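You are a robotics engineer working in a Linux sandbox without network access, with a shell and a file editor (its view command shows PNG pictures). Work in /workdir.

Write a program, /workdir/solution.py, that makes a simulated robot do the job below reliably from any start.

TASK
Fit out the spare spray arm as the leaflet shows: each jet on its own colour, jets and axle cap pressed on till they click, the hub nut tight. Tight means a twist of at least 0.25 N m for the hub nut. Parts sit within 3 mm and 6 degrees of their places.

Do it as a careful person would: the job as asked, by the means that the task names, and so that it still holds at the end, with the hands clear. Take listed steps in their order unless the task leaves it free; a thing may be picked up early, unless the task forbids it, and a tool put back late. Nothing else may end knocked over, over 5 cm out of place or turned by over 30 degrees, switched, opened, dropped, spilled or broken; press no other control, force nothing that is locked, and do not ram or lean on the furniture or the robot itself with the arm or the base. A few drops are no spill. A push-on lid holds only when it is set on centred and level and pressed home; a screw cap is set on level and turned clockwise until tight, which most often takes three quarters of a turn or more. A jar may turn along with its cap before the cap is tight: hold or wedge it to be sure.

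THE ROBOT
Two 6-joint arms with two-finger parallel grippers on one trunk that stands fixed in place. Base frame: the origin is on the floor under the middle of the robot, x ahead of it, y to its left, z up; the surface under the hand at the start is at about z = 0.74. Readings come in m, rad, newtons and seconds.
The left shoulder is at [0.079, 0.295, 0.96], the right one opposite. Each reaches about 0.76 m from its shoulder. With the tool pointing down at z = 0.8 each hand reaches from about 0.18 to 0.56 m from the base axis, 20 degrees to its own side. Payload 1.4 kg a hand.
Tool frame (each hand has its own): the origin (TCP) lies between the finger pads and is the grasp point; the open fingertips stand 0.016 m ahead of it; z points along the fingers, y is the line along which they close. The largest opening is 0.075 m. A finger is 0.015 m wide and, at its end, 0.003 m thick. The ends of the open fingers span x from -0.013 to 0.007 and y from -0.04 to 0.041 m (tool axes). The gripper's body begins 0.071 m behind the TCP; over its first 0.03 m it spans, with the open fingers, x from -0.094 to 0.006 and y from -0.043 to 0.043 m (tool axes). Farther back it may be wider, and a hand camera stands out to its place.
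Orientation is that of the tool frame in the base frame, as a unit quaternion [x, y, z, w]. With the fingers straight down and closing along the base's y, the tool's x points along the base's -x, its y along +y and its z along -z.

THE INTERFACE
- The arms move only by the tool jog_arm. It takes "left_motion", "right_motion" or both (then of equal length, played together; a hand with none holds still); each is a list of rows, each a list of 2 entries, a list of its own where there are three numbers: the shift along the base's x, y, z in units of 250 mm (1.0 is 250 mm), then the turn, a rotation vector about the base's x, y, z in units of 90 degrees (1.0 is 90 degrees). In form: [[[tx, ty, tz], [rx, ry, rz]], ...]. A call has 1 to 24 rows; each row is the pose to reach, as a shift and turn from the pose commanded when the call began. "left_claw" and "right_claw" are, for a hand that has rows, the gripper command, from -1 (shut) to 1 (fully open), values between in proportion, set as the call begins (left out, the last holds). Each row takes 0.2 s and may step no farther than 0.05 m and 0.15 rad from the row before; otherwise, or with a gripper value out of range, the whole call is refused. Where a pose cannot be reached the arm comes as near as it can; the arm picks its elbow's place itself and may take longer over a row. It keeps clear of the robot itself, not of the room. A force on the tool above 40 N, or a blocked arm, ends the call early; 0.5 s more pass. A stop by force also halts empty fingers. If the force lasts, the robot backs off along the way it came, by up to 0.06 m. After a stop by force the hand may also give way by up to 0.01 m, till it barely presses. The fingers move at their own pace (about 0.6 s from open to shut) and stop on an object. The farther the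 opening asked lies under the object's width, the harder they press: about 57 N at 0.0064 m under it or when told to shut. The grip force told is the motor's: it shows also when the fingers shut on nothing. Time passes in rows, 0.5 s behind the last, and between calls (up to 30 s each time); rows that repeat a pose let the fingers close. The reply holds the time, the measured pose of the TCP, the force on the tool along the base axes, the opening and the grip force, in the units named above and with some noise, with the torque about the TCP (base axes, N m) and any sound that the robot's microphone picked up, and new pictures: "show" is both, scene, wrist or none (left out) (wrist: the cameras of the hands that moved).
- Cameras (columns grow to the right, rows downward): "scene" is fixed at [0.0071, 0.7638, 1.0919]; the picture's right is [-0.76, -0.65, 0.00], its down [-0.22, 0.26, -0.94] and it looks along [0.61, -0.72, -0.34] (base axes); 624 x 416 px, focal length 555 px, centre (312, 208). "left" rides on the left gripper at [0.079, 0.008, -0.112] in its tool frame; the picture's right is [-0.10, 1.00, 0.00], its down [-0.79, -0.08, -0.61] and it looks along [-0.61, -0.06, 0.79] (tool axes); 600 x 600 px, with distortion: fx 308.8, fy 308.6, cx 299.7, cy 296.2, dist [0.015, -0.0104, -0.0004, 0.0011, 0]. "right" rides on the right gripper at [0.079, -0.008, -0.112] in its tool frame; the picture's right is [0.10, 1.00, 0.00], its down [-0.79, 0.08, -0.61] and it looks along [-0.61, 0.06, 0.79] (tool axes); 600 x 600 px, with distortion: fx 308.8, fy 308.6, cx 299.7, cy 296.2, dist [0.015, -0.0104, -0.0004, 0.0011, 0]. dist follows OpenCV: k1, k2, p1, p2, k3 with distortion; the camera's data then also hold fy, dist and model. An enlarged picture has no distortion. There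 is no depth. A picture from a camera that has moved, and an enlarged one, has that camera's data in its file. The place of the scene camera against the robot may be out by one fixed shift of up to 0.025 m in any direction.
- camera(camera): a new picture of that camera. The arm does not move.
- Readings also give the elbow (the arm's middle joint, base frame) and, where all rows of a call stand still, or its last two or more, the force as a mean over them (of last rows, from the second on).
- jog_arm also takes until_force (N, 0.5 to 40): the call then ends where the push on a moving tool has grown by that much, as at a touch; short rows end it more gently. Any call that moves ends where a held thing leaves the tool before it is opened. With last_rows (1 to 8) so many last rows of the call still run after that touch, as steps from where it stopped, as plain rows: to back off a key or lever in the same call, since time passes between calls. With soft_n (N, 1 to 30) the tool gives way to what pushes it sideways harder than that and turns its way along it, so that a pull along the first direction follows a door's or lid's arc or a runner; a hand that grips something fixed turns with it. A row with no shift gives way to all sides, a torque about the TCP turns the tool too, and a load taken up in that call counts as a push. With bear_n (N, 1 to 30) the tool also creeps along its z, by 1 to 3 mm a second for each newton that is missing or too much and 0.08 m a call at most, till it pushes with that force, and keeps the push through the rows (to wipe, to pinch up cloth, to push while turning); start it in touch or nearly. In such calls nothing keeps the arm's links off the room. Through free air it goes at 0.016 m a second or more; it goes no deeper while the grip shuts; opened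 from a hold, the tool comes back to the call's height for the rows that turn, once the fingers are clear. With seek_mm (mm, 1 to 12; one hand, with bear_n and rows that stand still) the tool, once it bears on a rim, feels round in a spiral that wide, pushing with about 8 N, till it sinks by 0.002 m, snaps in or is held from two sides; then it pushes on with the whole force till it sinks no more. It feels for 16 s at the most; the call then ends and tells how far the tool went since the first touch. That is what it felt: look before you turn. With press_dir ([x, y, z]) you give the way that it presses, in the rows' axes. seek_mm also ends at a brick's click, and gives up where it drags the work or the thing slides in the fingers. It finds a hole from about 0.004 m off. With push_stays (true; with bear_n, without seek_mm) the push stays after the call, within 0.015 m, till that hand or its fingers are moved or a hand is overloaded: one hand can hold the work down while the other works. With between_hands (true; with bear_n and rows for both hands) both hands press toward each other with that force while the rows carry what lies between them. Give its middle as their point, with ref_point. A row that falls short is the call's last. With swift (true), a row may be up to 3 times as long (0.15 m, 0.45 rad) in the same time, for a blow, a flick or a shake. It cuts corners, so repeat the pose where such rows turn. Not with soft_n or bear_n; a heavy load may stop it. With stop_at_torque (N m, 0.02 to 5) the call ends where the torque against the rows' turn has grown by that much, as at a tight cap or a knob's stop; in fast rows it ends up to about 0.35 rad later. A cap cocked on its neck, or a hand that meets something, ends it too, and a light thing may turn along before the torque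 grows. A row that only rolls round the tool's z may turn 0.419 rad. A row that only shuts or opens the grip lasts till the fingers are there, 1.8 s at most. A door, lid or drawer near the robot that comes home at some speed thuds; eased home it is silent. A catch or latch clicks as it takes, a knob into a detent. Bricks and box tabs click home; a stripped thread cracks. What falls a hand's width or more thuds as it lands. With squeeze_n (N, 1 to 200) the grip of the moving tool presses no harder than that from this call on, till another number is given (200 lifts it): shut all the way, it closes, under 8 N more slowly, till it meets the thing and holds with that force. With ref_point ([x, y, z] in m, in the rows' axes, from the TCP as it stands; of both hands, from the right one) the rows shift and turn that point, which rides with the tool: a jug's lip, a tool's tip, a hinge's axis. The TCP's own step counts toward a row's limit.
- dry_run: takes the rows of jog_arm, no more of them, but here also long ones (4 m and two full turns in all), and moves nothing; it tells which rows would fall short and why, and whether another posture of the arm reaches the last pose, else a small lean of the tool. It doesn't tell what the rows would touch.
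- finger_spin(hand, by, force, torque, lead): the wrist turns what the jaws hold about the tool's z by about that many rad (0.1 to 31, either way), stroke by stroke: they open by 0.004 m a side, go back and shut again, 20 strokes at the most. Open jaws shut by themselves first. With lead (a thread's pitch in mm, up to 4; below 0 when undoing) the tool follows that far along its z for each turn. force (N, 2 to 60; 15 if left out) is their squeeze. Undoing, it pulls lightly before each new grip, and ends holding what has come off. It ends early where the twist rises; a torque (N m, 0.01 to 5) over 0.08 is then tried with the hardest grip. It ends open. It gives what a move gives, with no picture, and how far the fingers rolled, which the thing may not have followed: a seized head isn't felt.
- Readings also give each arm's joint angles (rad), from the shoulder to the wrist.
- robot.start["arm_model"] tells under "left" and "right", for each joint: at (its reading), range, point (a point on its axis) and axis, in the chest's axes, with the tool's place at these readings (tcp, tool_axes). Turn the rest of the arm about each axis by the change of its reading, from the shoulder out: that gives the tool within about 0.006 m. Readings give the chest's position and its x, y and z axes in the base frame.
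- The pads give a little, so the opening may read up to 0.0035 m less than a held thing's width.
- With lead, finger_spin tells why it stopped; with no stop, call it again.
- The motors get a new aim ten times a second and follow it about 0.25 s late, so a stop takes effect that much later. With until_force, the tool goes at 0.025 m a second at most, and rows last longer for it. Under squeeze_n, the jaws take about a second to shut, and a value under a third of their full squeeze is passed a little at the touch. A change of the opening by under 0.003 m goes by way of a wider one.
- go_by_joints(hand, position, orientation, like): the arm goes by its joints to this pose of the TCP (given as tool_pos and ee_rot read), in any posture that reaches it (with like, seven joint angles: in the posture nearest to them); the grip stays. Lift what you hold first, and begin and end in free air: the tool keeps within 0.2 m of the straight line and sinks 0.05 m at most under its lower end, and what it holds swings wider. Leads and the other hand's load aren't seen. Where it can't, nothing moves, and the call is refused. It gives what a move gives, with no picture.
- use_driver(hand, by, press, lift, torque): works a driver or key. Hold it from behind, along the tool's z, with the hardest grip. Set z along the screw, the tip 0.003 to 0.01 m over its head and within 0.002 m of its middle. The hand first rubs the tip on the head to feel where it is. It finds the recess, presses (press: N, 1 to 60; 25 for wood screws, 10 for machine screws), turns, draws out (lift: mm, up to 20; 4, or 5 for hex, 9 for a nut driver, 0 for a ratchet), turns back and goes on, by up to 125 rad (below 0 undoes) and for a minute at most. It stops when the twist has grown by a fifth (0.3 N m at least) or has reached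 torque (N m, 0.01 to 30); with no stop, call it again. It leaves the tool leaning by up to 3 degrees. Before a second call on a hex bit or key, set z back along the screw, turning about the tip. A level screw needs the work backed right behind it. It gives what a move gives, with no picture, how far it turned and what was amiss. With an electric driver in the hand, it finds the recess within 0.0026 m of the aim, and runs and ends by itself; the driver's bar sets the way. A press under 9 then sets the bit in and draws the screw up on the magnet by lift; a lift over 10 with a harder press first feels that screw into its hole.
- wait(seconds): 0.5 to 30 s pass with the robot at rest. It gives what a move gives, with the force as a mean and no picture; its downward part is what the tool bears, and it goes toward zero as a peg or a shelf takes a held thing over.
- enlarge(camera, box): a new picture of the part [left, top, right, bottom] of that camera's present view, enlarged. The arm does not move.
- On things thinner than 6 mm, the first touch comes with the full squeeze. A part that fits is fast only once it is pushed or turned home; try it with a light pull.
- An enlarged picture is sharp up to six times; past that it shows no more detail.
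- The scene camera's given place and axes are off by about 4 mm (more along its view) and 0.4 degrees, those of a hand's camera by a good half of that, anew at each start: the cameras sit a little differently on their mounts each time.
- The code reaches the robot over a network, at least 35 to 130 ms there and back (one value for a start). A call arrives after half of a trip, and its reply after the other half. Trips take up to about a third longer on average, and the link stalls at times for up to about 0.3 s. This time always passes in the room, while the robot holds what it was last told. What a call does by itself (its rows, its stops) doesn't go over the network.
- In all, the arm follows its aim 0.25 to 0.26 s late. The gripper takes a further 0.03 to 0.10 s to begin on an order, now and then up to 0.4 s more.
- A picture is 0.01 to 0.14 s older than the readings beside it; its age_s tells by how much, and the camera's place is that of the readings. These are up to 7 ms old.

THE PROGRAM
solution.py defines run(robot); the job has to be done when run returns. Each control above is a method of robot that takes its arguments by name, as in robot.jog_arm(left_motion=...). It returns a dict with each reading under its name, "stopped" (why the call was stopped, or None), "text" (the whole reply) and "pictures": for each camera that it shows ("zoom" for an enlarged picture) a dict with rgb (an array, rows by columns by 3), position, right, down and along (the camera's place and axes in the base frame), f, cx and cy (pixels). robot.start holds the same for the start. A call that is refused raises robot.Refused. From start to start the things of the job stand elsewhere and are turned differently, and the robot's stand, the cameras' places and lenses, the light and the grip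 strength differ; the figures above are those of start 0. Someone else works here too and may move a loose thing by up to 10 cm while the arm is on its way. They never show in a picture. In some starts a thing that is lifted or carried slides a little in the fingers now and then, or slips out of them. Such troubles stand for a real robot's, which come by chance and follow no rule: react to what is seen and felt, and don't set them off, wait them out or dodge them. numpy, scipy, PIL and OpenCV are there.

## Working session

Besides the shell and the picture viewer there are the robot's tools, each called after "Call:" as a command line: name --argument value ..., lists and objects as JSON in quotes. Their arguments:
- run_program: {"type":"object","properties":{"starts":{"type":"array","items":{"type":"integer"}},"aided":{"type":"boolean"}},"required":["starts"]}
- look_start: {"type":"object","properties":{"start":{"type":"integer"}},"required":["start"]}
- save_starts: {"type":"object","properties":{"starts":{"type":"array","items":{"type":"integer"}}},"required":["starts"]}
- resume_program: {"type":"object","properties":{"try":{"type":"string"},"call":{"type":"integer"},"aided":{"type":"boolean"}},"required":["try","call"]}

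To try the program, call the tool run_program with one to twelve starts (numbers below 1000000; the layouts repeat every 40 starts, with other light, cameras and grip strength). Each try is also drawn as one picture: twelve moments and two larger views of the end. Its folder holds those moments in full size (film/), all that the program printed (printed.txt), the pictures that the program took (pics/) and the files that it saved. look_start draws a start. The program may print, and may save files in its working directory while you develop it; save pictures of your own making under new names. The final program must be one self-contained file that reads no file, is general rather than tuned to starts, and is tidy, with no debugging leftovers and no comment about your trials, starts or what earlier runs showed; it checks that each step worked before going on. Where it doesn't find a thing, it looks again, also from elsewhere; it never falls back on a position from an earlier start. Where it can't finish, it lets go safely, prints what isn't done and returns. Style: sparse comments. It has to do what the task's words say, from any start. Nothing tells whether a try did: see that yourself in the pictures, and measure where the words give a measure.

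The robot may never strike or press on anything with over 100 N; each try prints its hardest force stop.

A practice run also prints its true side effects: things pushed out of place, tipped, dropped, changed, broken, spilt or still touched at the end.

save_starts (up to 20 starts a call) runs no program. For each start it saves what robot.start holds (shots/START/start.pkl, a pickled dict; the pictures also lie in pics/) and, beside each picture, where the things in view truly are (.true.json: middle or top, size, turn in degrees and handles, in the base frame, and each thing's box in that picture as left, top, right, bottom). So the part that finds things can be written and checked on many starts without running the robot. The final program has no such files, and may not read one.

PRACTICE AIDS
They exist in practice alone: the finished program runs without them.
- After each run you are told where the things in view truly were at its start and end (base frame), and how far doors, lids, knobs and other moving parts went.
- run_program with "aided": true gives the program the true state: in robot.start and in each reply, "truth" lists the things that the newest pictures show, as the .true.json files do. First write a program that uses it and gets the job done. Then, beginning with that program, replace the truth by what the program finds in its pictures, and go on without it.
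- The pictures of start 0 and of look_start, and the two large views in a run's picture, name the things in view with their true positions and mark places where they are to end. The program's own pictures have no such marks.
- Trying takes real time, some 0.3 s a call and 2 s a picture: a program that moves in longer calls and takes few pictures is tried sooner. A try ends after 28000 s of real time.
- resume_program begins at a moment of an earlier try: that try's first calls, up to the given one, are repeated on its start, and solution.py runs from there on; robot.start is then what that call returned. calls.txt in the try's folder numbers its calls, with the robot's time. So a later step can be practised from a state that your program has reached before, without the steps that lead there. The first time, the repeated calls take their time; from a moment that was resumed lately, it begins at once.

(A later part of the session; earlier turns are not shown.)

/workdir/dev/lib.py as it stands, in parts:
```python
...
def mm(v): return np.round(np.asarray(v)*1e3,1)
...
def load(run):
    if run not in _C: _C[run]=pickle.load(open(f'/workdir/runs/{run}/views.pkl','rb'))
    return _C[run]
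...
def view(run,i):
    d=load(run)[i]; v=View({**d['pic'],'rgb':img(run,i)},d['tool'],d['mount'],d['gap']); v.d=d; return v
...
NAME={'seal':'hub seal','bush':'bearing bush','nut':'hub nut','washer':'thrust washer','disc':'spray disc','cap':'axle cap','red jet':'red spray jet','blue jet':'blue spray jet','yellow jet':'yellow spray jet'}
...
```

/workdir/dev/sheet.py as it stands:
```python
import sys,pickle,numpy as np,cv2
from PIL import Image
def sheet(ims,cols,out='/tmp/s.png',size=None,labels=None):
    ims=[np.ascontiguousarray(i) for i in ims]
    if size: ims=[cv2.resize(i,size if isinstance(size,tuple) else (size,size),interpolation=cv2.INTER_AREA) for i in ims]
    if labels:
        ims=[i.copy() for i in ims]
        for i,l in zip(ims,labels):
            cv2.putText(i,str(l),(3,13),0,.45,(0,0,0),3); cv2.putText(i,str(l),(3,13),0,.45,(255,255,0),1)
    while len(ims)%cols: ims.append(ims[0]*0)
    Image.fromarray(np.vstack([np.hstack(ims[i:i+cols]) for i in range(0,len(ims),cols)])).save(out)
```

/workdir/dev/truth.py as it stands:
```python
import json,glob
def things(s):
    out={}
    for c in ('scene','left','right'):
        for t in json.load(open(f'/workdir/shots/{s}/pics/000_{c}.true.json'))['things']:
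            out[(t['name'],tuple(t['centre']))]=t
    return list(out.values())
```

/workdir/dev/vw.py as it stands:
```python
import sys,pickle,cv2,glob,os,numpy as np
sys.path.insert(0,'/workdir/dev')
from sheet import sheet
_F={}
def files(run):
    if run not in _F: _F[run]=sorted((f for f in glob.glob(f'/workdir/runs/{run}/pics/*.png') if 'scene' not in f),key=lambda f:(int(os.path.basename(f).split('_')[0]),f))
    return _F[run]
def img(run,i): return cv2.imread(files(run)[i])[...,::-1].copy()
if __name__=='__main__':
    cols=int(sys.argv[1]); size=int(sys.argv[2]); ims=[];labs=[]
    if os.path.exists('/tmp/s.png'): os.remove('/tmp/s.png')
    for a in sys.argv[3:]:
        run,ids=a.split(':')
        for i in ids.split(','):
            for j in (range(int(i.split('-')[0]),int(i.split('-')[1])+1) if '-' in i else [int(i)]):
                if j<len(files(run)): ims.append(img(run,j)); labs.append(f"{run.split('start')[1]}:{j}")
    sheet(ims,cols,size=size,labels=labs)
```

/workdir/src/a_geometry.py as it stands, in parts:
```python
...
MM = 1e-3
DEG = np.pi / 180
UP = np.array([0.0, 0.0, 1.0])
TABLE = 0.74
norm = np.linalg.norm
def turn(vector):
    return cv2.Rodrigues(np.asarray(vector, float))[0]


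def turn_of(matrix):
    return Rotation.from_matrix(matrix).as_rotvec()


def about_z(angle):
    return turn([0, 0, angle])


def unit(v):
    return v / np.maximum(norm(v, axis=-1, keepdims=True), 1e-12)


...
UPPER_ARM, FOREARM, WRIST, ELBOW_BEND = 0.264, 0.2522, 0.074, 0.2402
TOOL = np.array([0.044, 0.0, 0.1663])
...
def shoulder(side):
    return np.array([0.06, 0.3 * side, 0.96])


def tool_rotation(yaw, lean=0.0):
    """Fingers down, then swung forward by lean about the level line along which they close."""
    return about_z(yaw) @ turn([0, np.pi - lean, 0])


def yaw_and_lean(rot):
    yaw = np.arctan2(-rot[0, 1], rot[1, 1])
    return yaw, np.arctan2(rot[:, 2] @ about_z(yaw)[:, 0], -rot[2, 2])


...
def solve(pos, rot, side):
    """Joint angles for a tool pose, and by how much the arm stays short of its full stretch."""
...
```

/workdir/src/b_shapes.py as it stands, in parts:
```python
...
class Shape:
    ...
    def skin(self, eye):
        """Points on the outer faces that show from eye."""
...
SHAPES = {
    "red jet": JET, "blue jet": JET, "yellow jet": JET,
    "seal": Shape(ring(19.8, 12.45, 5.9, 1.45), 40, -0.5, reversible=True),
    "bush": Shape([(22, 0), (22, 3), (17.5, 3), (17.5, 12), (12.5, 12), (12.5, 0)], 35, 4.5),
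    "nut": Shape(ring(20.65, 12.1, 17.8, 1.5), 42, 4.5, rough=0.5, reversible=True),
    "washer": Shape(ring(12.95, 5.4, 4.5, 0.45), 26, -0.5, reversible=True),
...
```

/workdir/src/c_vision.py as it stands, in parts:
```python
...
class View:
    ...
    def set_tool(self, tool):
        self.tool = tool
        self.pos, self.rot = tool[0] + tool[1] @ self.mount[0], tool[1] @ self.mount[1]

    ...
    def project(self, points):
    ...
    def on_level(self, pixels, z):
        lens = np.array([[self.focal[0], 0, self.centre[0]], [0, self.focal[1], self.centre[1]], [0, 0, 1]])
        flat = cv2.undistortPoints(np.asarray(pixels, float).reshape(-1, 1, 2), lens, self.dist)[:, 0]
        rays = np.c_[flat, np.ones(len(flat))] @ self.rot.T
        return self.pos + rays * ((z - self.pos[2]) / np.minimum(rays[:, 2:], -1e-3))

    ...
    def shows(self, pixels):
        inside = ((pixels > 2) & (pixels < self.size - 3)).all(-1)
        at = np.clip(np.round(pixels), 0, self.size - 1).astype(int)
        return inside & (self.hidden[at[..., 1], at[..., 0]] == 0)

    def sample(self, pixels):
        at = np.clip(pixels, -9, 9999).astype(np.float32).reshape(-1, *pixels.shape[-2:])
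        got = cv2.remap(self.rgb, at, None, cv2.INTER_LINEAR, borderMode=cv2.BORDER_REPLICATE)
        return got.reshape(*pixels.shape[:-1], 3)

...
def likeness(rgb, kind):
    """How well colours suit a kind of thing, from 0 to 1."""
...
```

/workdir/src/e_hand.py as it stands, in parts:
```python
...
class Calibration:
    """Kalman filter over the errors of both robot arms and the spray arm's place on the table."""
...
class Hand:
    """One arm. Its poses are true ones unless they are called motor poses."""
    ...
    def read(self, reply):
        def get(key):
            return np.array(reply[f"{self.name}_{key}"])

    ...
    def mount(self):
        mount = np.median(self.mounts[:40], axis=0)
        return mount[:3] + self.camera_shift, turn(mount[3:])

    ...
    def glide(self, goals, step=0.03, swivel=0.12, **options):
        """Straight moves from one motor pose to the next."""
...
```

View /tmp/s.png

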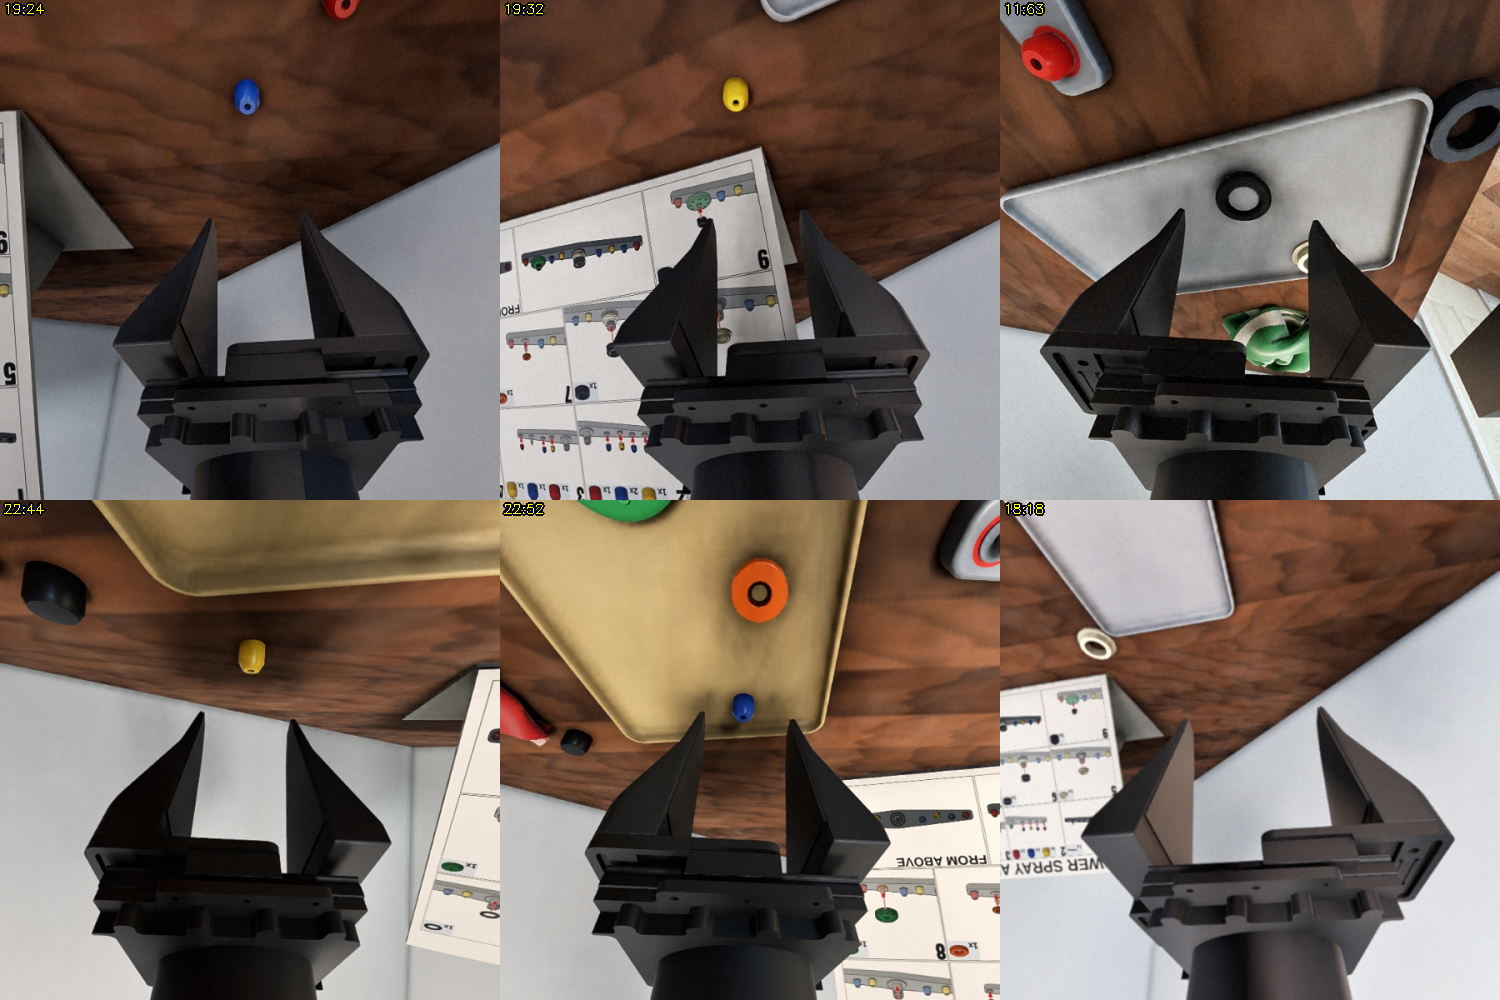

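```bash
cd /workdir && python3 - <<'E'
import sys; sys.path.insert(0,'dev')
from lib import *
K={v:k for k,v in NAME.items()}
for run,i,px in (('014_start19',24,(247,97)),('014_start19',32,(236,95)),('014_start11',63,(243,196)),('014_start22',44,(252,156)),('014_start22',52,(243,207)),('014_start18',18,(97,143))):
    V=load(run); v=view(run,i); d=V[i]
    # last truth with arm
    for j in range(i,-1,-1):
        a=[t for t in V[j]['truth'] if t['name']=='spare spray arm']
        if a: a=a[0]; break
    p,r=d['arm']; R=r@about_z(-(a['yaw']+90)*DEG)
    q=v.on_level(np.array(px)*1.2,TABLE+.01)[0]
    print(run,i,'seen at',mm(q[:2]),'arm est',mm(p[:2]),'true',mm(a['centre'][:2]),'dyaw',turn_of(R)[2]/DEG, 'armtruth from',j)
    for t in d['truth']:
        if t['name'] in K:
            c=(p+R@(np.r_[t['centre'][:2],TABLE]-np.r_[a['centre'][:2],TABLE]))[:2]
            if norm(c-q[:2])<.1: print('    now',t['name'],mm(c),mm(t['centre'][:2]))
    for t in things(int(run.split('start')[1])):
        if t['name'] in K:
            if norm(np.array(t['centre'][:2])-q[:2])<.1: print('    start',t['name'],mm(t['centre'][:2]))
    print('   readings next',mm(d['reading'][0]))
E
cat dev/rec.py
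```

```text
014_start19 24 seen at [574.6 321.8] arm est [422.5 -59.5] true [408. -57.] dyaw -0.02242032853904219 armtruth from 24
    now blue spray jet [618.6 323.5] [604. 326.]
    now red spray jet [571.7 371.5] [557. 374.]
    start blue spray jet [604. 326.]
    start red spray jet [557. 374.]
   readings next [599.9 326.1 810.5]
014_start19 32 seen at [535.4 178. ] arm est [422.3 -59.4] true [409. -56.] dyaw 0.027630031423666924 armtruth from 32
    now yellow spray jet [573.2 166.7] [560. 170.]
    start yellow spray jet [560. 170.]
   readings next [567.7 180.4 816.3]
014_start11 63 seen at [364.4 209.5] arm est [ 395.7 -137. ] true [ 409. -128.] dyaw -1.1440917012603098 armtruth from 63
    now hub seal [340.7 164.1] [348. 172.]
    now bearing bush [297.4 253. ] [303. 260.]
    start hub seal [348. 172.]
    start bearing bush [303. 260.]
    start yellow spray jet [429. 212.]
   readings next [340.  189.2 844.7]
014_start22 44 seen at [ 768.  -559.9] arm est [ 511.8 -164.2] true [ 518. -166.] dyaw 0.20644955479141353 armtruth from 44
    now yellow spray jet [ 711.1 -545.4] [ 716. -548.]
    start yellow spray jet [ 716. -548.]
   readings next [ 706.6 -557.8  840.7]
014_start22 52 seen at [ 674.  -487.2] arm est [ 511.2 -164.1] true [ 518. -166.] dyaw 0.10151427498884741 armtruth from 52
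    now blue spray jet [ 604.8 -471. ] [ 611. -473.]
    start yellow spray jet [ 716. -548.]
    start blue spray jet [ 611. -473.]
   readings next [ 616.9 -484.9  837.3]
014_start18 18 seen at [629.5  85.7] arm est [ 514.8 -167.9] true [ 515. -163.] dyaw -0.7033233261579765 armtruth from 18
    now bearing bush [653.6  59.5] [651.  66.]
    start bearing bush [651.  66.]
   readings next [567.7 272.3 954.1]
# recall of sightings in wide views after the survey
from lib import *
import collections, multiprocessing
K={v:k for k,v in NAME.items()}
def bench_at(run,i,known):
    d=load(run)[i]; cal=Calibration(); p,r=d['arm']; cal.state[30:]=p[0],p[1],np.arctan2(r[1,0],r[0,0]); B=Bench(cal)
    a=known['spare spray arm']; R=r@about_z(-(a['yaw']+90)*DEG); to=lambda c:p+R@(np.array(c)-np.r_[a['centre'][:2],TABLE])
    B.trays=[(to(t['centre'])*[1,1,0]+TABLE*UP,R@about_z((t['yaw']+90)*DEG)) for n,t in known.items() if 'tray' in n]
    for s,l in zip(B.seats,d['seats']): s.filled=bool(l); s.level=l or s.level
    return B,to
def one(run):
    V=load(run); known={}; out=[]; n=0
    for i,d in enumerate(V):
        for t in d['truth']: known[t['name']]=t
        if i<18 or d['load'] or 'dist' not in d['pic'] or i>330: continue
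        B,to=bench_at(run,i,known); P=[(K[t['name']],to(t['centre']),t['tilt']) for t in d['truth'] if t['name'] in K and t['centre'][2]<.759]
        if not P: continue
        v=view(run,i); plain=[p for p in P if v.sees(p[1]+circle(SHAPES[p[0]].radius+.008,0,12)[0]).all() and v.scale(p[1])>900]
        if not plain: continue
        n+=1
        if n>16: break
        S=B.sightings(v)
        for k,c,tilt in plain: out.append((run,i,k,max([s.weight for s in S if s.kind==k and norm((s.pos-c)[:2])<.025]+[0]),tilt,v.project(c),v.scale(c),1))
        for s in S:
            if not any(k==s.kind and norm((s.pos-c)[:2])<.025 for k,c,_ in P): out.append((run,i,s.kind,s.weight,0,v.project(s.middle()),v.scale(s.pos),0))
    return out
if __name__=='__main__':
    runs=[r.split('/')[-1] for a in sys.argv[1].split(',') for r in sorted(glob.glob(f'/workdir/runs/{a}_*')) if '014_start33' not in r]
    cv2.setNumThreads(1)
    O=sum(multiprocessing.Pool(2).map(one,runs,1),[])
    for k in SHAPES:
        w=np.array([o[3] for o in O if o[2]==k and o[7]]); print(k,len(w),'miss',(w==0).sum(),'<.45',(w<.45).sum(),'med %.2f'%np.median(w),'false',np.sort([o[3] for o in O if o[2]==k and not o[7]])[::-1][:9])
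    bad=sorted([o for o in O if o[7] and o[3]<.45],key=lambda o:o[3]); c=collections.Counter(); b2=[]
    for o in bad:
        c[o[0],o[2]]+=1
        if c[o[0],o[2]]<3: b2.append(o)
    bad=b2[:30]+sorted([o for o in O if not o[7]],key=lambda o:-o[3])[:10]; ims=[]
    for o in bad:
        h=int(o[6]*.04); im=cv2.getRectSubPix(img(o[0],o[1]),(2*h,2*h),tuple(map(float,o[5]))); ims.append(im)
    sheet(ims,10,size=170,labels=['%s:%d %s%s %.2f'%(o[0].split('start')[1],o[1],'' if o[7] else 'F ',o[2][:4],o[3]) for o in bad])
```

```bash
cd /workdir && cat > dev/stale.py <<'E'
from lib import *
import multiprocessing
K={v:k for k,v in NAME.items()}
def one(run):
    V=load(run); out=[]; a=None
    for i,d in enumerate(V):
        for t in d['truth']:
            if t['name']=='spare spray arm': a=t
        if i<18 or 'dist' not in d['pic'] or i>250: continue
        p,r=d['arm']; R=r@about_z(-(a['yaw']+90)*DEG); to=lambda c:p+R@(np.array(c)-np.r_[a['centre'][:2],TABLE])
        P=[(K[t['name']],to(t['centre'])) for t in d['truth'] if t['name'] in K and K[t['name']] in('red jet','blue jet','yellow jet','washer','disc') and t['centre'][2]<.775]
        if not P: continue
        v=view(run,i); pos,rot=v.tool; w=pos-rot@(TOOL+[0,0,WRIST])
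        sc=[]; ds=np.arange(-25,25.1,.5)
        for dl in ds:
            T=turn(rot[:,1]*dl*DEG); v.set_tool((w+T@(pos-w),T@rot)); s=0
            for k,c in P:
                sh=SHAPES[k]; px=v.project(sh.skin(v.pos-c)+c-UP*sh.height/2); s+=(likeness(v.sample(px),k)*v.shows(px)).mean()
            sc.append(s)
        sc=np.array(sc); out.append((run,i,ds[sc.argmax()],sc.max(),sc[48:53].max(),d['pic'].get('age_s'),d['clock'],d['call']))
    return out
if __name__=='__main__':
    runs=[r.split('/')[-1] for r in sorted(glob.glob(f'/workdir/runs/{sys.argv[1]}_*')) if '014_start33' not in r]
    cv2.setNumThreads(1)
    O=sum(multiprocessing.Pool(2).map(one,runs,1),[])
    print(len(O), np.percentile([abs(o[2]) for o in O if o[3]>.5],[50,90,95,99]))
    for o in O:
        if o[3]>.5 and o[4]<.4*o[3]: print('%s v%d d%.1f s%.2f s0 %.2f age %s t%s c%d'%o)
E
cd dev && python3 stale.py 014 | head -70
```

```text
566 [0.5 0.5 1.  3.5]
014_start13 v52 d5.0 s0.92 s0 0.05 age 0.015 t232.0 c192
014_start19 v24 d-6.5 s0.64 s0 0.00 age 0.103 t104.2 c71
014_start19 v32 d-7.0 s0.71 s0 0.00 age 0.115 t137.6 c107
014_start22 v44 d5.0 s0.67 s0 0.00 age 0.042 t218.8 c182
014_start22 v52 d9.0 s1.22 s0 0.00 age 0.018 t268.1 c229
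014_start22 v108 d3.0 s4.58 s0 1.27 age 0.016 t586.0 c457
014_start22 v109 d-3.5 s1.73 s0 0.51 age 0.031 t589.0 c459
014_start22 v148 d3.0 s4.51 s0 1.59 age 0.015 t773.3 c569
014_start22 v187 d3.5 s3.42 s0 0.62 age 0.043 t985.2 c666
014_start22 v207 d3.0 s4.64 s0 1.05 age 0.023 t1078.5 c712
014_start22 v236 d3.5 s0.70 s0 0.05 age 0.018 t1211.7 c778
014_start6 v56 d2.5 s1.05 s0 0.38 age 0.033 t267.5 c235
```

```bash
cd /workdir && python3 - <<'E'
import sys,re; sys.path.insert(0,'dev')
from lib import *
for run,ids in (('014_start19',(24,25,32)),('014_start11',(63,)),('014_start22',(44,52,108,109,148)),('014_start18',(18,)),('014_start13',(52,)),('014_start6',(56,))):
    V=load(run); L=[l for l in open(f'runs/{run}/log.txt') if re.match(r'[\t!] [lr] \d',l)]
    for i in ids:
        d=V[i]; prev=[l for l in L if float(l.split()[1 if l[0]=='\t' else 2])<=d['clock']][-1]
        print(run,i,mm(d['tool'][0]),np.array(yaw_and_lean(d['tool'][1]))/DEG, 'q',solve(*d['reading'],1 if d['hand']=='left' else -1)[0], 'mount',mm((d['pic']['position']-d['reading'][0])@d['reading'][1])); print('   ',prev.strip()[:150])
E
cat runs/014_start19/pics/086_left.json | head -c 900
```

```text
014_start19 24 [614.3 322.9 815.4] [ 2.91 18.42] q [-0.04  1.28  0.46  1.16  1.59 -0.07] mount [  79.4    7.4 -111.6]
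    l 104.2 n13 (614.3,322.9,815.5) (2.8,18.5) lag(-3.7,0.5,-5.4) (0.2,1.5,0.5) F(12.3,-0.8,-3.0) M(0.01,0.08,0.04) gap(48.6)
014_start19 25 [579.7 322.3 825. ] [ 2.49 12.1 ] q [-0.04  1.19  0.6   1.22  1.57 -0.08] mount [  79.     7.4 -112.1]
    l 106.2 n4 (579.7,322.3,824.9) (2.5,12.0) lag(6.1,-0.4,6.1) (-0.0,-2.0,-0.0) F(-12.4,-0.9,-0.7) M(0.01,-0.08,0.05) gap(48.6)
014_start19 32 [579.1 172.6 818.9] [-14.02  14.02] q [ 0.24  1.27  0.44  1.25  1.58 -0.08] mount [  78.8    7.4 -111.8]
    l 137.6 n9 (579.1,172.6,818.8) (-14.0,13.9) lag(-3.5,3.4,-1.5) (0.4,1.0,0.0) F(10.4,-3.1,-1.7) M(0.05,0.07,0.05) gap(48.8)
014_start11 63 [343.4 165.8 834.1] [68.4  16.35] q [ 1.03  1.21  0.47  1.09  1.48 -0.13] mount [  79.6   -8.1 -111.5]
    r 330.2 n21 (343.4,165.8,834.1) (68.4,16.4) lag(2.3,3.2,5.9) (1.2,-0.8,-0.4) F(-5.6,-10.0,-0.6) M(0.03,-0.06,-0.07) gap(72.1)
014_start22 44 [ 701.9 -548.8  820.3] [-11.45  51.34] q [-0.41  1.28  0.62  0.27  1.39 -0.15] mount [  79.7   -7.7 -111.4]
    r 218.8 n19 (701.9,-548.8,820.3) (-11.4,51.4) lag(0.6,-0.2,2.0) (-0.1,-0.4,-0.3) F(-15.3,6.8,0.6) M(-0.02,-0.09,-0.05) gap(49.0)
014_start22 52 [ 609.5 -476.8  827.3] [-7.87 21.25] q [-0.33  1.31  0.33  1.07  1.5  -0.19] mount [  79.4   -7.6 -111. ]
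    r 268.1 n13 (609.4,-476.8,827.2) (-7.8,21.3) lag(5.8,-2.1,4.9) (-0.4,-1.3,-0.0) F(-6.8,2.3,1.5) M(-0.04,-0.05,-0.03) gap(48.5)
014_start22 108 [481.1 -63.4 897.9] [28.3   6.18] q [0.51 1.03 0.59 1.35 1.55 0.01] mount [  79.9   -7.9 -111.5]
    r 586.0 n21 (481.1,-63.4,897.9) (28.2,6.3) lag(1.2,2.8,-0.6) (0.2,-0.2,-0.1) F(-11.4,-6.1,-2.8) M(0.00,-0.05,-0.04) gap(75.0)
014_start22 109 [309.9 -65.1 898.9] [42.11  5.88] q [0.76 0.35 1.71 0.91 1.54 0.01] mount [  79.2   -8.  -111.4]
    r 589.0 n9 (309.9,-65.1,898.9) (42.1,5.8) lag(0.9,2.6,0.3) (0.0,0.3,0.3) F(2.9,3.2,0.3) M(0.03,0.03,-0.05) gap(75.0)
014_start22 148 [482.1 -62.4 898.8] [28.25  6.61] q [0.51 1.01 0.61 1.33 1.55 0.01] mount [  79.9   -8.1 -111.6]
    r 773.3 n12 (482.1,-62.4,898.8) (28.2,6.7) lag(2.0,3.0,0.5) (0.4,-0.6,-0.2) F(-11.3,-6.7,-2.7) M(0.03,-0.07,-0.03) gap(75.0)
014_start18 18 [564.9 272.5 947.1] [-2.41 22.05] q [0.06 0.78 0.85 1.1  1.58 0.01] mount [  80.2    8.2 -111.8]
    l 64.3 n11 (564.9,272.5,947.1) (-2.5,22.0) lag(0.2,0.0,0.5) (0.1,-0.0,-0.2) F(-8.2,-0.2,-2.7) M(0.02,-0.02,0.00) gap(75.0)
014_start13 52 [ 643.8 -258.8  821.5] [ 3.22 25.39] q [0.08 1.22 0.55 0.88 1.58 0.03] mount [  80.    -7.3 -111.7]
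    r 232.0 n20 (643.8,-258.8,821.5) (3.2,25.4) lag(-0.1,0.8,0.9) (0.1,-0.4,-0.8) F(-12.8,-1.5,-0.8) M(0.03,-0.09,-0.03) gap(49.0)
014_start6 56 [622.9 322.7 821.8] [ 3.07 20.24] q [-0.02  1.21  0.55  0.98  1.63 -0.06] mount [  79.3    7.4 -111.4]
    l 267.5 n18 (622.9,322.7,821.8) (3.0,20.2) lag(1.2,-2.0,-0.7) (0.2,-0.3,0.5) F(-12.4,-0.5,0.1) M(0.03,-0.06,0.01) gap(48.6)
{"position": [0.496, 0.3334, 0.8997], "right": [0.1202, 0.9913, 0.0551], "down": [0.6123, -0.1177, 0.7819], "along": [0.7815, -0.0602, -0.6211], "f": 308.8, "cx": 299.7, "cy": 296.2, "fy": 308.6, "dist": [0.015, -0.0104, -0.0004, 0.0011, 0], "model": "radial", "age_s": 0.103}
```

```bash
cd /workdir && cat > solution.py <<'E'
import numpy as np
def run(robot):
    r=robot.start
    print(r['clock'],r['left_tool_pos'],r['left_joint angles'])
    for i in range(8):
        r=robot.camera(camera='left'); p=r['pictures']['left']; im=p['rgb'].astype(float)
        m=(im[...,2]>im[...,0]*2+20)[:300]
        print(r['clock'],p['age_s'],r['left_tool_pos'],r['left_joint angles'],np.argwhere(m).mean(0).round(1))
        if i>4: robot.wait(seconds=.5)
E
```

```text
(no output)
```

Call:
resume_program --try "014_start19" --call 70

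```text
start 19: the program crashed; ended at 104 s after 1 calls; force stops 0; side effects: none; picture: runs/016_start19/film.png
truly, at the start (base frame, m): spare spray arm middle [0.409, -0.057, 0.766], turned -90.0 degrees; hub seal middle [0.348, 0.243, 0.755], turned -90.0 degrees; bearing bush middle [0.252, 0.102, 0.746], turned -18.0 degrees; thrust washer middle [0.437, -0.332, 0.754], turned -84.0 degrees; spray disc middle [0.595, -0.34, 0.747], turned 179.0 degrees; red spray jet middle [0.216, 0.055, 0.748], turned 125.0 degrees; blue spray jet middle [0.604, 0.326, 0.748], turned 179.0 degrees; yellow spray jet middle [0.615, -0.418, 0.748], turned -36.0 degrees; blue spray jet middle [0.208, 0.272, 0.748], turned -153.0 degrees; yellow spray jet middle [0.56, 0.17, 0.748], turned 97.0 degrees; blue spray jet middle [0.215, -0.303, 0.748], turned 25.0 degrees; red spray jet middle [0.557, 0.374, 0.748], turned 113.0 degrees; hub nut middle [0.516, 0.42, 0.748], turned 141.0 degrees; axle cap middle [0.236, -0.189, 0.748], turned -78.0 degrees; grey narrow tray middle [0.383, 0.279, 0.747], turned -90.0 degrees; beige narrow tray middle [0.402, -0.374, 0.747], turned -84.0 degrees
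truly, at the end (base frame, m): spare spray arm middle [0.408, -0.057, 0.766], turned -90.0 degrees; hub seal middle [0.348, 0.243, 0.755], turned -90.0 degrees; bearing bush middle [0.252, 0.102, 0.746], turned -18.0 degrees; thrust washer middle [0.437, -0.332, 0.754], turned -84.0 degrees; spray disc middle [0.595, -0.34, 0.747], turned 179.0 degrees; red spray jet middle [0.408, 0.138, 0.766], turned 156.0 degrees; blue spray jet middle [0.604, 0.326, 0.748], turned 179.0 degrees; yellow spray jet middle [0.615, -0.418, 0.748], turned -36.0 degrees; blue spray jet middle [0.208, 0.272, 0.748], turned -153.0 degrees; yellow spray jet middle [0.56, 0.17, 0.748], turned 97.0 degrees; blue spray jet middle [0.215, -0.303, 0.748], turned 25.0 degrees; red spray jet middle [0.557, 0.374, 0.748], turned 113.0 degrees; hub nut middle [0.516, 0.42, 0.748], turned 141.0 degrees; axle cap middle [0.236, -0.189, 0.748], turned -78.0 degrees; red tea towel middle [0.402, -0.584, 0.76], its own corners [[0.285, -0.589, 0.741], [0.377, -0.624, 0.741], [0.531, -0.533, 0.741], [0.438, -0.614, 0.774]], 17% lying open; grey narrow tray middle [0.383, 0.279, 0.747], turned -90.0 degrees
104.2 [0.6002, 0.3263, 0.8107] [-0.038, 1.279, 0.0, 0.456, 1.159, 1.585, -0.07]
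Traceback (most recent call last):
  File "solution.py", line 8, in run
    print(r['clock'],p['age_s'],r['left_tool_pos'],r['left_joint angles'],np.argwhere(m).mean(0).round(1))
          ~^^^^^^^^^
KeyError: 'clock'
```

```bash
cd /workdir && cat > solution.py <<'E'
import numpy as np
def run(robot):
    r=robot.start
    print(r['clock'],r['left_tool_pos'],r['left_joint angles'])
    for i in range(7):
        r=robot.camera(camera='left'); p=r['pictures']['left']; im=p['rgb'].astype(float)
        m=(im[...,2]>im[...,0]*2+20)[:300]
        print(list(r) if i==0 else '',p['age_s'],p['position'],p['along'],np.argwhere(m).mean(0).round(1))
        if i>3:
            r=robot.wait(seconds=.5); print(r['clock'],r['left_tool_pos'],r['left_joint angles'])
E
```

```text
(no output)
```

Call:
resume_program --try "014_start19" --call 70

```text
start 19: the program ran to its end; ended at 108 s after 10 calls; force stops 0; side effects: none; picture: runs/017_start19/film.png
truly, at the start (base frame, m): spare spray arm middle [0.409, -0.057, 0.766], turned -90.0 degrees; hub seal middle [0.348, 0.243, 0.755], turned -90.0 degrees; bearing bush middle [0.252, 0.102, 0.746], turned -18.0 degrees; thrust washer middle [0.437, -0.332, 0.754], turned -84.0 degrees; spray disc middle [0.595, -0.34, 0.747], turned 179.0 degrees; red spray jet middle [0.216, 0.055, 0.748], turned 125.0 degrees; blue spray jet middle [0.604, 0.326, 0.748], turned 179.0 degrees; yellow spray jet middle [0.615, -0.418, 0.748], turned -36.0 degrees; blue spray jet middle [0.208, 0.272, 0.748], turned -153.0 degrees; yellow spray jet middle [0.56, 0.17, 0.748], turned 97.0 degrees; blue spray jet middle [0.215, -0.303, 0.748], turned 25.0 degrees; red spray jet middle [0.557, 0.374, 0.748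], turned 113.0 degrees; hub nut middle [0.516, 0.42, 0.748], turned 141.0 degrees; axle cap middle [0.236, -0.189, 0.748], turned -78.0 degrees; grey narrow tray middle [0.383, 0.279, 0.747], turned -90.0 degrees; beige narrow tray middle [0.402, -0.374, 0.747], turned -84.0 degrees
truly, at the end (base frame, m): spare spray arm middle [0.408, -0.057, 0.766], turned -90.0 degrees; hub seal middle [0.348, 0.243, 0.755], turned -90.0 degrees; bearing bush middle [0.252, 0.102, 0.746], turned -18.0 degrees; thrust washer middle [0.437, -0.332, 0.754], turned -84.0 degrees; spray disc middle [0.595, -0.34, 0.747], turned 179.0 degrees; red spray jet middle [0.408, 0.138, 0.766], turned 156.0 degrees; blue spray jet middle [0.604, 0.326, 0.748], turned 179.0 degrees; yellow spray jet middle [0.615, -0.418, 0.748], turned -36.0 degrees; blue spray jet middle [0.208, 0.272, 0.748], turned -153.0 degrees; yellow spray jet middle [0.56, 0.17, 0.748], turned 97.0 degrees; blue spray jet middle [0.215, -0.303, 0.748], turned 25.0 degrees; red spray jet middle [0.557, 0.374, 0.748], turned 113.0 degrees; hub nut middle [0.516, 0.42, 0.748], turned 141.0 degrees; axle cap middle [0.236, -0.189, 0.748], turned -78.0 degrees; grey narrow tray middle [0.383, 0.279, 0.747], turned -90.0 degrees; red tea towel middle [0.402, -0.584, 0.76], its own corners [[0.285, -0.589, 0.741], [0.377, -0.624, 0.741], [0.531, -0.533, 0.741], [0.438, -0.614, 0.774]], 17% lying open
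104.2 [0.6002, 0.3263, 0.8107] [-0.038, 1.279, 0.0, 0.456, 1.159, 1.585, -0.07]
['stopped', 'text', 'taken', 'pictures'] 0.103 [0.4958 0.333  0.8997] [ 0.7816 -0.0605 -0.6209] [111.7 295.2]
 0.116 [0.4956 0.333  0.8996] [ 0.7807 -0.0605 -0.622 ] [108.3 294.8]
 0.109 [0.4955 0.333  0.8997] [ 0.7804 -0.0605 -0.6224] [104.6 294.5]
 0.112 [0.4955 0.333  0.8999] [ 0.7806 -0.0605 -0.6221] [100.4 294.3]
 0.086 [0.4956 0.333  0.9   ] [ 0.7809 -0.0605 -0.6217] [ 95.5 293.8]
105.5 [0.6036, 0.3263, 0.8139] [-0.038, 1.274, 0.0, 0.457, 1.147, 1.585, -0.07]
 0.114 [0.4979 0.3335 0.9011] [ 0.7922 -0.0598 -0.6073] [139.8 297.5]
106.6 [0.6028, 0.3262, 0.8126] [-0.038, 1.274, 0.0, 0.461, 1.147, 1.585, -0.07]
 0.099 [0.4978 0.3334 0.9   ] [ 0.79   -0.0601 -0.6101] [203.1 303.1]
107.7 [0.6028, 0.3262, 0.8127] [-0.038, 1.274, 0.0, 0.463, 1.147, 1.585, -0.07]
```

```bash
cd /workdir && ls runs/017_start19/pics | grep png | tr '\n' ' '; python3 dev/vw.py 4 400 017_start19:0-8; grep -B6 -E ' 104\.2 n' runs/014_start19/log.txt | cut -c1-200
```

```text
087_left.png 088_left.png 089_left.png 090_left.png 091_left.png 093_left.png 096_left.png  push_home L seat[red jet 195] (422.3,135.2,739.7) = True TRUE(0.0,0.0,18.0) tilt0 yaw156 arm(408.0,-57.0)0
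 sight_arm v22 = [(422.4,-60.1,741.1) R(-0.1,-0.0,-0.0)] 
  part_on_post v23 red jet (422.5,134.9,758.7) 0.008 = fit(422.1,135.3,758.4)(-0.00,0.00,1.00) s0.94 n127 q0.94 
 height_on L seat[red jet 195] [(422.4,-60.1,741.1) R(-0.1,-0.0,-0.0)] = 0.018 h17.7 TRUE(0.0,0.0,18.0) tilt0 yaw156 arm(408.0,-57.0)0
>fill seat[blue jet 155] t100 c69
 plan_pick blue jet(620.7,322.5,741.2) w0.47 seat[blue jet 155] = [L 0.040 0.349 None] 
	 l 104.2 n13 (614.3,322.9,815.5) (2.8,18.5) lag(-3.7,0.5,-5.4) (0.2,1.5,0.5) F(12.3,-0.8,-3.0) M(0.01,0.08,0.04) gap(48.6)   
```

View /tmp/s.png

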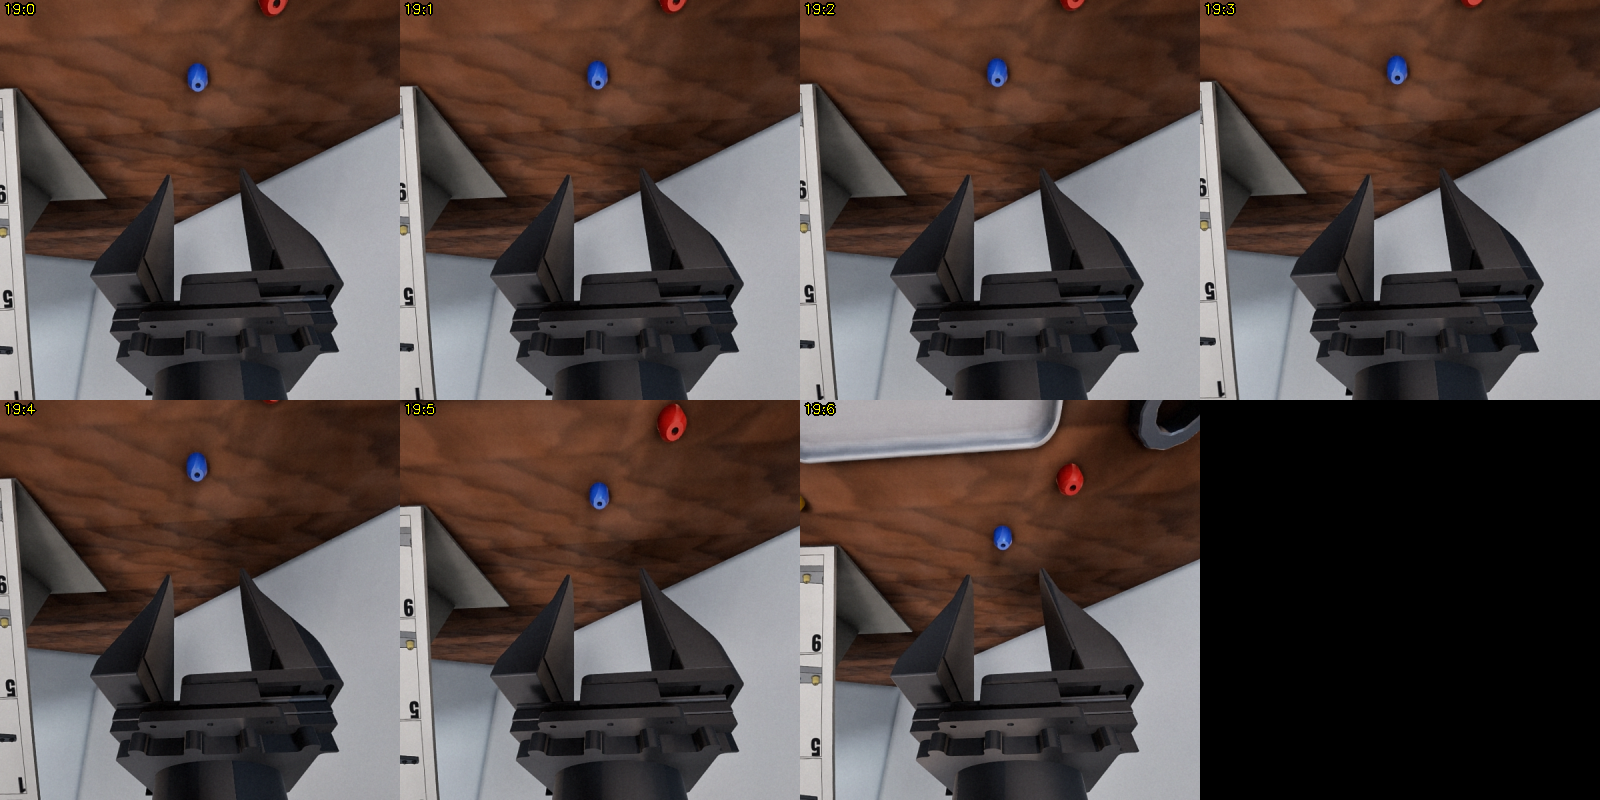

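```bash
cd /workdir
python3 - <<'E'
import sys; sys.path.insert(0,'dev')
from lib import *
from scipy.optimize import least_squares
v=view('014_start19',24)
ims=[cv2.createCLAHE(4,(8,8)).apply(cv2.cvtColor(img('017_start19',i),cv2.COLOR_RGB2GRAY)) for i in range(7)]
sift=cv2.SIFT_create(contrastThreshold=.01); mask=(cv2.dilate(v.hidden,np.ones((15,15)))==0).astype(np.uint8)
F=[sift.detectAndCompute(i,mask) for i in ims]
K=np.array([[v.focal[0],0,v.centre[0]],[0,v.focal[1],v.centre[1]],[0,0,1]])
for i in range(6):
    m=[a for a,b in cv2.BFMatcher().knnMatch(F[6][1],F[i][1],k=2) if a.distance<.85*b.distance]
    a=np.array([F[6][0][x.queryIdx].pt for x in m]); b=np.array([F[i][0][x.trainIdx].pt for x in m])
    k=(a[:,0]>110)&(a[:,1]<330); P=v.on_level(a[k],TABLE)
    ok,r,t,inl=cv2.solvePnPRansac(P,b[k],K,v.dist,reprojectionError=2)
    R=cv2.Rodrigues(r)[0].T; pos=-R@t.ravel()
    rot=R@v.mount[1].T; p=pos-rot@v.mount[0]
    print(i,len(inl),'cam',mm(pos-v.pos),'tool',mm(p-v.tool[0]),turn_of(R@v.rot.T)/DEG,'dq',(solve(p,rot,1)[0]-solve(*v.tool,1)[0])/DEG)
E
```

```text
Traceback (most recent call last):
  File "<stdin>", line 16, in <module>
TypeError: object of type 'NoneType' has no len()
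```

```bash
cd /workdir && python3 - <<'E'
import sys; sys.path.insert(0,'dev')
from lib import *
from scipy.optimize import least_squares
v=view('014_start19',24)
# hand-picked (400 px scale): jet, leaflet foot tip, leaflet near corner, table edge at right border, edge near finger
s=1.5
f6=dict(p=[(203,138),(115,230),(38,147)],e=[(400,160),(230,238)])
f5=dict(p=[(199,96),(109,206),(25,106)],e=[(400,128),(215,219)])
f0=dict(p=[(198,78),(107,198),(18,88)],e=[(400,114),(180,222)])
P=np.vstack([v.on_level(np.array(f6['p'][0])*s,TABLE+.008),v.on_level(np.array(f6['p'][1:])*s,TABLE)]); E=v.on_level(np.array(f6['e'])*s,TABLE)
print(mm(P),mm(E))
t0=v.tool
for f in f5,f0:
    def res(x):
        v.set_tool((t0[0]+[x[0],0,x[1]],turn([0,x[2],0])@t0[1])); e=v.project(E); n=unit(np.array([-(e[1]-e[0])[1],(e[1]-e[0])[0]]))
        return np.r_[(v.project(P)-np.array(f['p'])*s).ravel(),(np.array(f['e'])*s-e[0])@n]
    r=least_squares(res,[0,0,0.]); res(r.x); print(mm(r.x[:2]),r.x[2]/DEG,r.fun,(solve(*v.tool,1)[0]-solve(*t0,1)[0])/DEG,solve(*v.tool,1)[1],solve(*t0,1)[1])
E
```

```text
[[627.  324.  748. ]
 [817.8 170.  740. ]
 [633.4 168.2 740. ]] [[680.3 539.7 740. ]
 [877.5 368.7 740. ]]
[22.1 20.2] -3.984411707281129 [ 3.   -1.54  4.59 -2.26 -0.69  1.07  0.83  2.22] [  0.04   6.93 -17.78   6.87  -0.13   0.09] -0.0026248071814193308 0.006197422352611337
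[28.7 27.7] -6.757537945986662 [ 3.28 -2.    5.7  -7.98 -1.08  2.41  2.24  5.96] [  0.04   2.66 -10.34   0.93  -0.23   0.13] 0.0010858441292304066 0.006197422352611337
```

```bash
cd /workdir && cat > dev/e9.py <<'E'

import pickle
def run(robot):
    cal=Calibration(); h=Hand(robot,'left',cal); out=open('log.txt','w')
    def at(slack,heading=0,z=.88,lean=20):
        rot=tool_rotation(heading*DEG,lean*DEG)
        for r in np.arange(.3,.8,.0002):
            p=np.r_[(shoulder(1)+r*about_z(heading*DEG)[:,0])[:2],z]
            if solve(p,rot,1)[1]<slack*MM: return p,rot
    def shot():
        p=robot.camera(camera='left')['pictures']['left']
        return cv2.cvtColor(p['rgb'],cv2.COLOR_RGB2GRAY),np.degrees(np.arcsin(p['along'][2])),np.array(h.reply['left_joint angles']),h.reply['clock']
    def trial(name,start,path,**o):
        h.glide([start],step=.015); robot.wait(seconds=3); t=h.reply['clock']
        stop=h.glide(path,**o); S=[shot()]
        for w in .5,.5,2:
            h.read(robot.wait(seconds=w)); S.append(shot())
        dis=cv2.DISOpticalFlow_create(2); res=[]
        for s in S[:-1]:
            f=dis.calc(S[-1][0],s[0],None)[120:240,100:500]
            res.append('%.1fpx/%.1f q3 %.3f'%(np.median(f[...,1]),s[1]-S[-1][1],s[2][3]))
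        print(name,stop,res,'%.3f'%S[-1][2][3],'dt %.1f'%(S[0][3]-t-3.5),file=out,flush=True)
    for s in 30,15,8,4,1: trial('A%d'%s,at(120),[at(s)],step=.027)
    for s in 8,25: trial('B%d'%s,at(120),[at(1),at(s)],step=.027)
    for s in 8,1: trial('C%d'%s,at(120),[at(x**2) for x in np.linspace(11,s**.5,20)],step=.027)
    for s in 8,3,1: trial('D%d'%s,at(s,25),[at(s,a) for a in np.linspace(22,0,10)],step=.035)
    trial('E',at(1),[at(25)],step=.027); trial('E2',at(6),[at(120)],step=.027)
    trial('F',at(6,0,.88,45),[at(6,0,.88,l) for l in (39,33,27,21,15)],step=.04)
    trial('G',at(6,0,.88,10),[at(6,0,.88,l) for l in (16,22,28,34,40)],step=.04)
E
cat src/*.py dev/e9.py > solution.py
```

```text
(no output)
```

Call:
run_program --starts '[19]'

```text
start 19: the program ran to its end; ended at 213 s after 160 calls; force stops 0; side effects: none; picture: runs/018_start19/film.png
truly, at the start (base frame, m): spare spray arm middle [0.409, -0.057, 0.766], turned -90.0 degrees; hub seal middle [0.348, 0.243, 0.755], turned -90.0 degrees; bearing bush middle [0.252, 0.102, 0.746], turned -18.0 degrees; thrust washer middle [0.437, -0.332, 0.754], turned -84.0 degrees; spray disc middle [0.595, -0.34, 0.747], turned 179.0 degrees; red spray jet middle [0.216, 0.055, 0.748], turned 125.0 degrees; blue spray jet middle [0.604, 0.326, 0.748], turned 179.0 degrees; yellow spray jet middle [0.615, -0.418, 0.748], turned -36.0 degrees; blue spray jet middle [0.208, 0.272, 0.748], turned -153.0 degrees; yellow spray jet middle [0.56, 0.17, 0.748], turned 97.0 degrees; blue spray jet middle [0.215, -0.303, 0.748], turned 25.0 degrees; red spray jet middle [0.557, 0.374, 0.748], turned 113.0 degrees; hub nut middle [0.516, 0.42, 0.748], turned 141.0 degrees;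 axle cap middle [0.236, -0.189, 0.748], turned -78.0 degrees; grey narrow tray middle [0.383, 0.279, 0.747], turned -90.0 degrees; beige narrow tray middle [0.402, -0.374, 0.747], turned -84.0 degrees
truly, at the end (base frame, m): spare spray arm middle [0.409, -0.057, 0.766], turned -90.0 degrees; hub seal middle [0.348, 0.243, 0.755], turned -90.0 degrees; bearing bush middle [0.252, 0.102, 0.746], turned -18.0 degrees; thrust washer middle [0.437, -0.332, 0.754], turned -84.0 degrees; spray disc middle [0.595, -0.34, 0.747], turned 179.0 degrees; red spray jet middle [0.216, 0.055, 0.748], turned 125.0 degrees; blue spray jet middle [0.604, 0.326, 0.748], turned 179.0 degrees; yellow spray jet middle [0.615, -0.418, 0.748], turned -36.0 degrees; blue spray jet middle [0.208, 0.272, 0.748], turned -153.0 degrees; yellow spray jet middle [0.56, 0.17, 0.748], turned 97.0 degrees; blue spray jet middle [0.215, -0.303, 0.748], turned 25.0 degrees; red spray jet middle [0.557, 0.374, 0.748], turned 113.0 degrees; hub nut middle [0.516, 0.42, 0.748], turned 141.0 degrees; axle cap middle [0.236, -0.189, 0.748], turned -78.0 degrees; grey narrow tray middle [0.383, 0.279, 0.747], turned -90.0 degrees; spray arm leaflet middle [0.692, -0.039, 0.873], turned -92.0 degrees
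```

```bash
cd /workdir && cat runs/018*/log.txt
```

```text
A30 None ['-8.4px/0.3 q3 0.916', '-0.9px/0.1 q3 0.920', '-0.6px/0.0 q3 0.920'] 0.920 dt 1.4
A15 None ['-41.0px/-0.1 q3 0.707', '0.0px/-0.0 q3 0.710', '0.1px/-0.0 q3 0.710'] 0.710 dt 1.7
A8 None ['-48.5px/-0.3 q3 0.620', '-4.1px/0.0 q3 0.620', '0.1px/-0.0 q3 0.621'] 0.623 dt 1.6
A4 None ['-64.4px/-0.4 q3 0.461', '-106.2px/0.3 q3 0.461', '-30.8px/0.3 q3 0.463'] 0.468 dt 1.6
A1 None ['-80.3px/-0.2 q3 0.400', '-116.6px/-0.9 q3 0.396', '-95.3px/0.2 q3 0.396'] 0.401 dt 1.6
B8 None ['-58.0px/-0.6 q3 0.597', '-0.9px/-0.0 q3 0.599', '0.2px/-0.0 q3 0.599'] 0.599 dt 1.8
B25 None ['-3.0px/0.3 q3 0.859', '-0.2px/0.0 q3 0.859', '-0.1px/0.0 q3 0.859'] 0.859 dt 1.8
C8 None ['-25.6px/0.3 q3 0.560', '-0.4px/0.0 q3 0.565', '-0.4px/0.0 q3 0.567'] 0.567 dt 4.6
C1 None ['-93.8px/-1.4 q3 0.342', '-102.2px/0.2 q3 0.333', '-26.8px/0.3 q3 0.333'] 0.340 dt 4.7
D8 None ['1.1px/-0.0 q3 0.607', '0.8px/-0.1 q3 0.607', '0.6px/-0.0 q3 0.607'] 0.607 dt 2.6
D3 None ['-14.4px/0.2 q3 0.436', '-0.0px/0.0 q3 0.440', '0.0px/0.0 q3 0.440'] 0.440 dt 2.9
D1 None ['-18.6px/1.2 q3 0.394', '-15.0px/1.1 q3 0.394', '-14.5px/0.9 q3 0.394'] 0.358 dt 2.5
E None ['73.5px/0.6 q3 0.855', '74.3px/0.8 q3 0.859', '82.4px/-0.3 q3 0.859'] 0.855 dt 0.8
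E2 None ['91.2px/0.6 q3 1.628', '44.8px/-0.3 q3 1.630', '0.4px/-0.0 q3 1.627'] 1.625 dt 1.7
F None ['7.5px/-0.3 q3 0.552', '0.4px/-0.0 q3 0.545', '0.4px/-0.0 q3 0.545'] 0.545 dt 1.6
G None ['-3.6px/-0.1 q3 0.490', '0.9px/-0.1 q3 0.508', '0.6px/-0.0 q3 0.506'] 0.506 dt 1.7
```

```bash
cd /workdir && python3 - <<'E'
s=open('dev/e9.py').read()
i=s.index("    def trial")
s=s[:i]+'''    def trial(name,path,**o):
        stop=h.glide(path,**o); S=[]; C=[]; Q=[]
        for w in 0,.5,.5,.5,1,4:
            if w: h.read(robot.wait(seconds=w))
            S.append(shot()); C.append(cv2.cvtColor(robot.camera(camera='scene')['pictures']['scene']['rgb'],cv2.COLOR_RGB2GRAY)); Q.append((h.force,h.reply['left_elbow'],h.reply['chest position']))
        dis=cv2.DISOpticalFlow_create(2)
        for s,c,q in zip(S,C,Q):
            f=dis.calc(S[-1][0],s[0],None)[120:240,100:500]
            print(name,s[3],'%.1fpx/%.1f'%(np.median(f[...,1]),s[1]-S[-1][1]),s[2],*q,(cv2.absdiff(c,C[-1])>40).sum(),file=out,flush=True)
    h.glide([at(120)],step=.015); robot.wait(seconds=3)
    trial('A',[at(3)],step=.027); trial('E',[at(25)],step=.027)
'''
open('dev/e10.py','w').write(s)
E
cat src/*.py dev/e10.py > solution.py
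```

```text
(no output)
```

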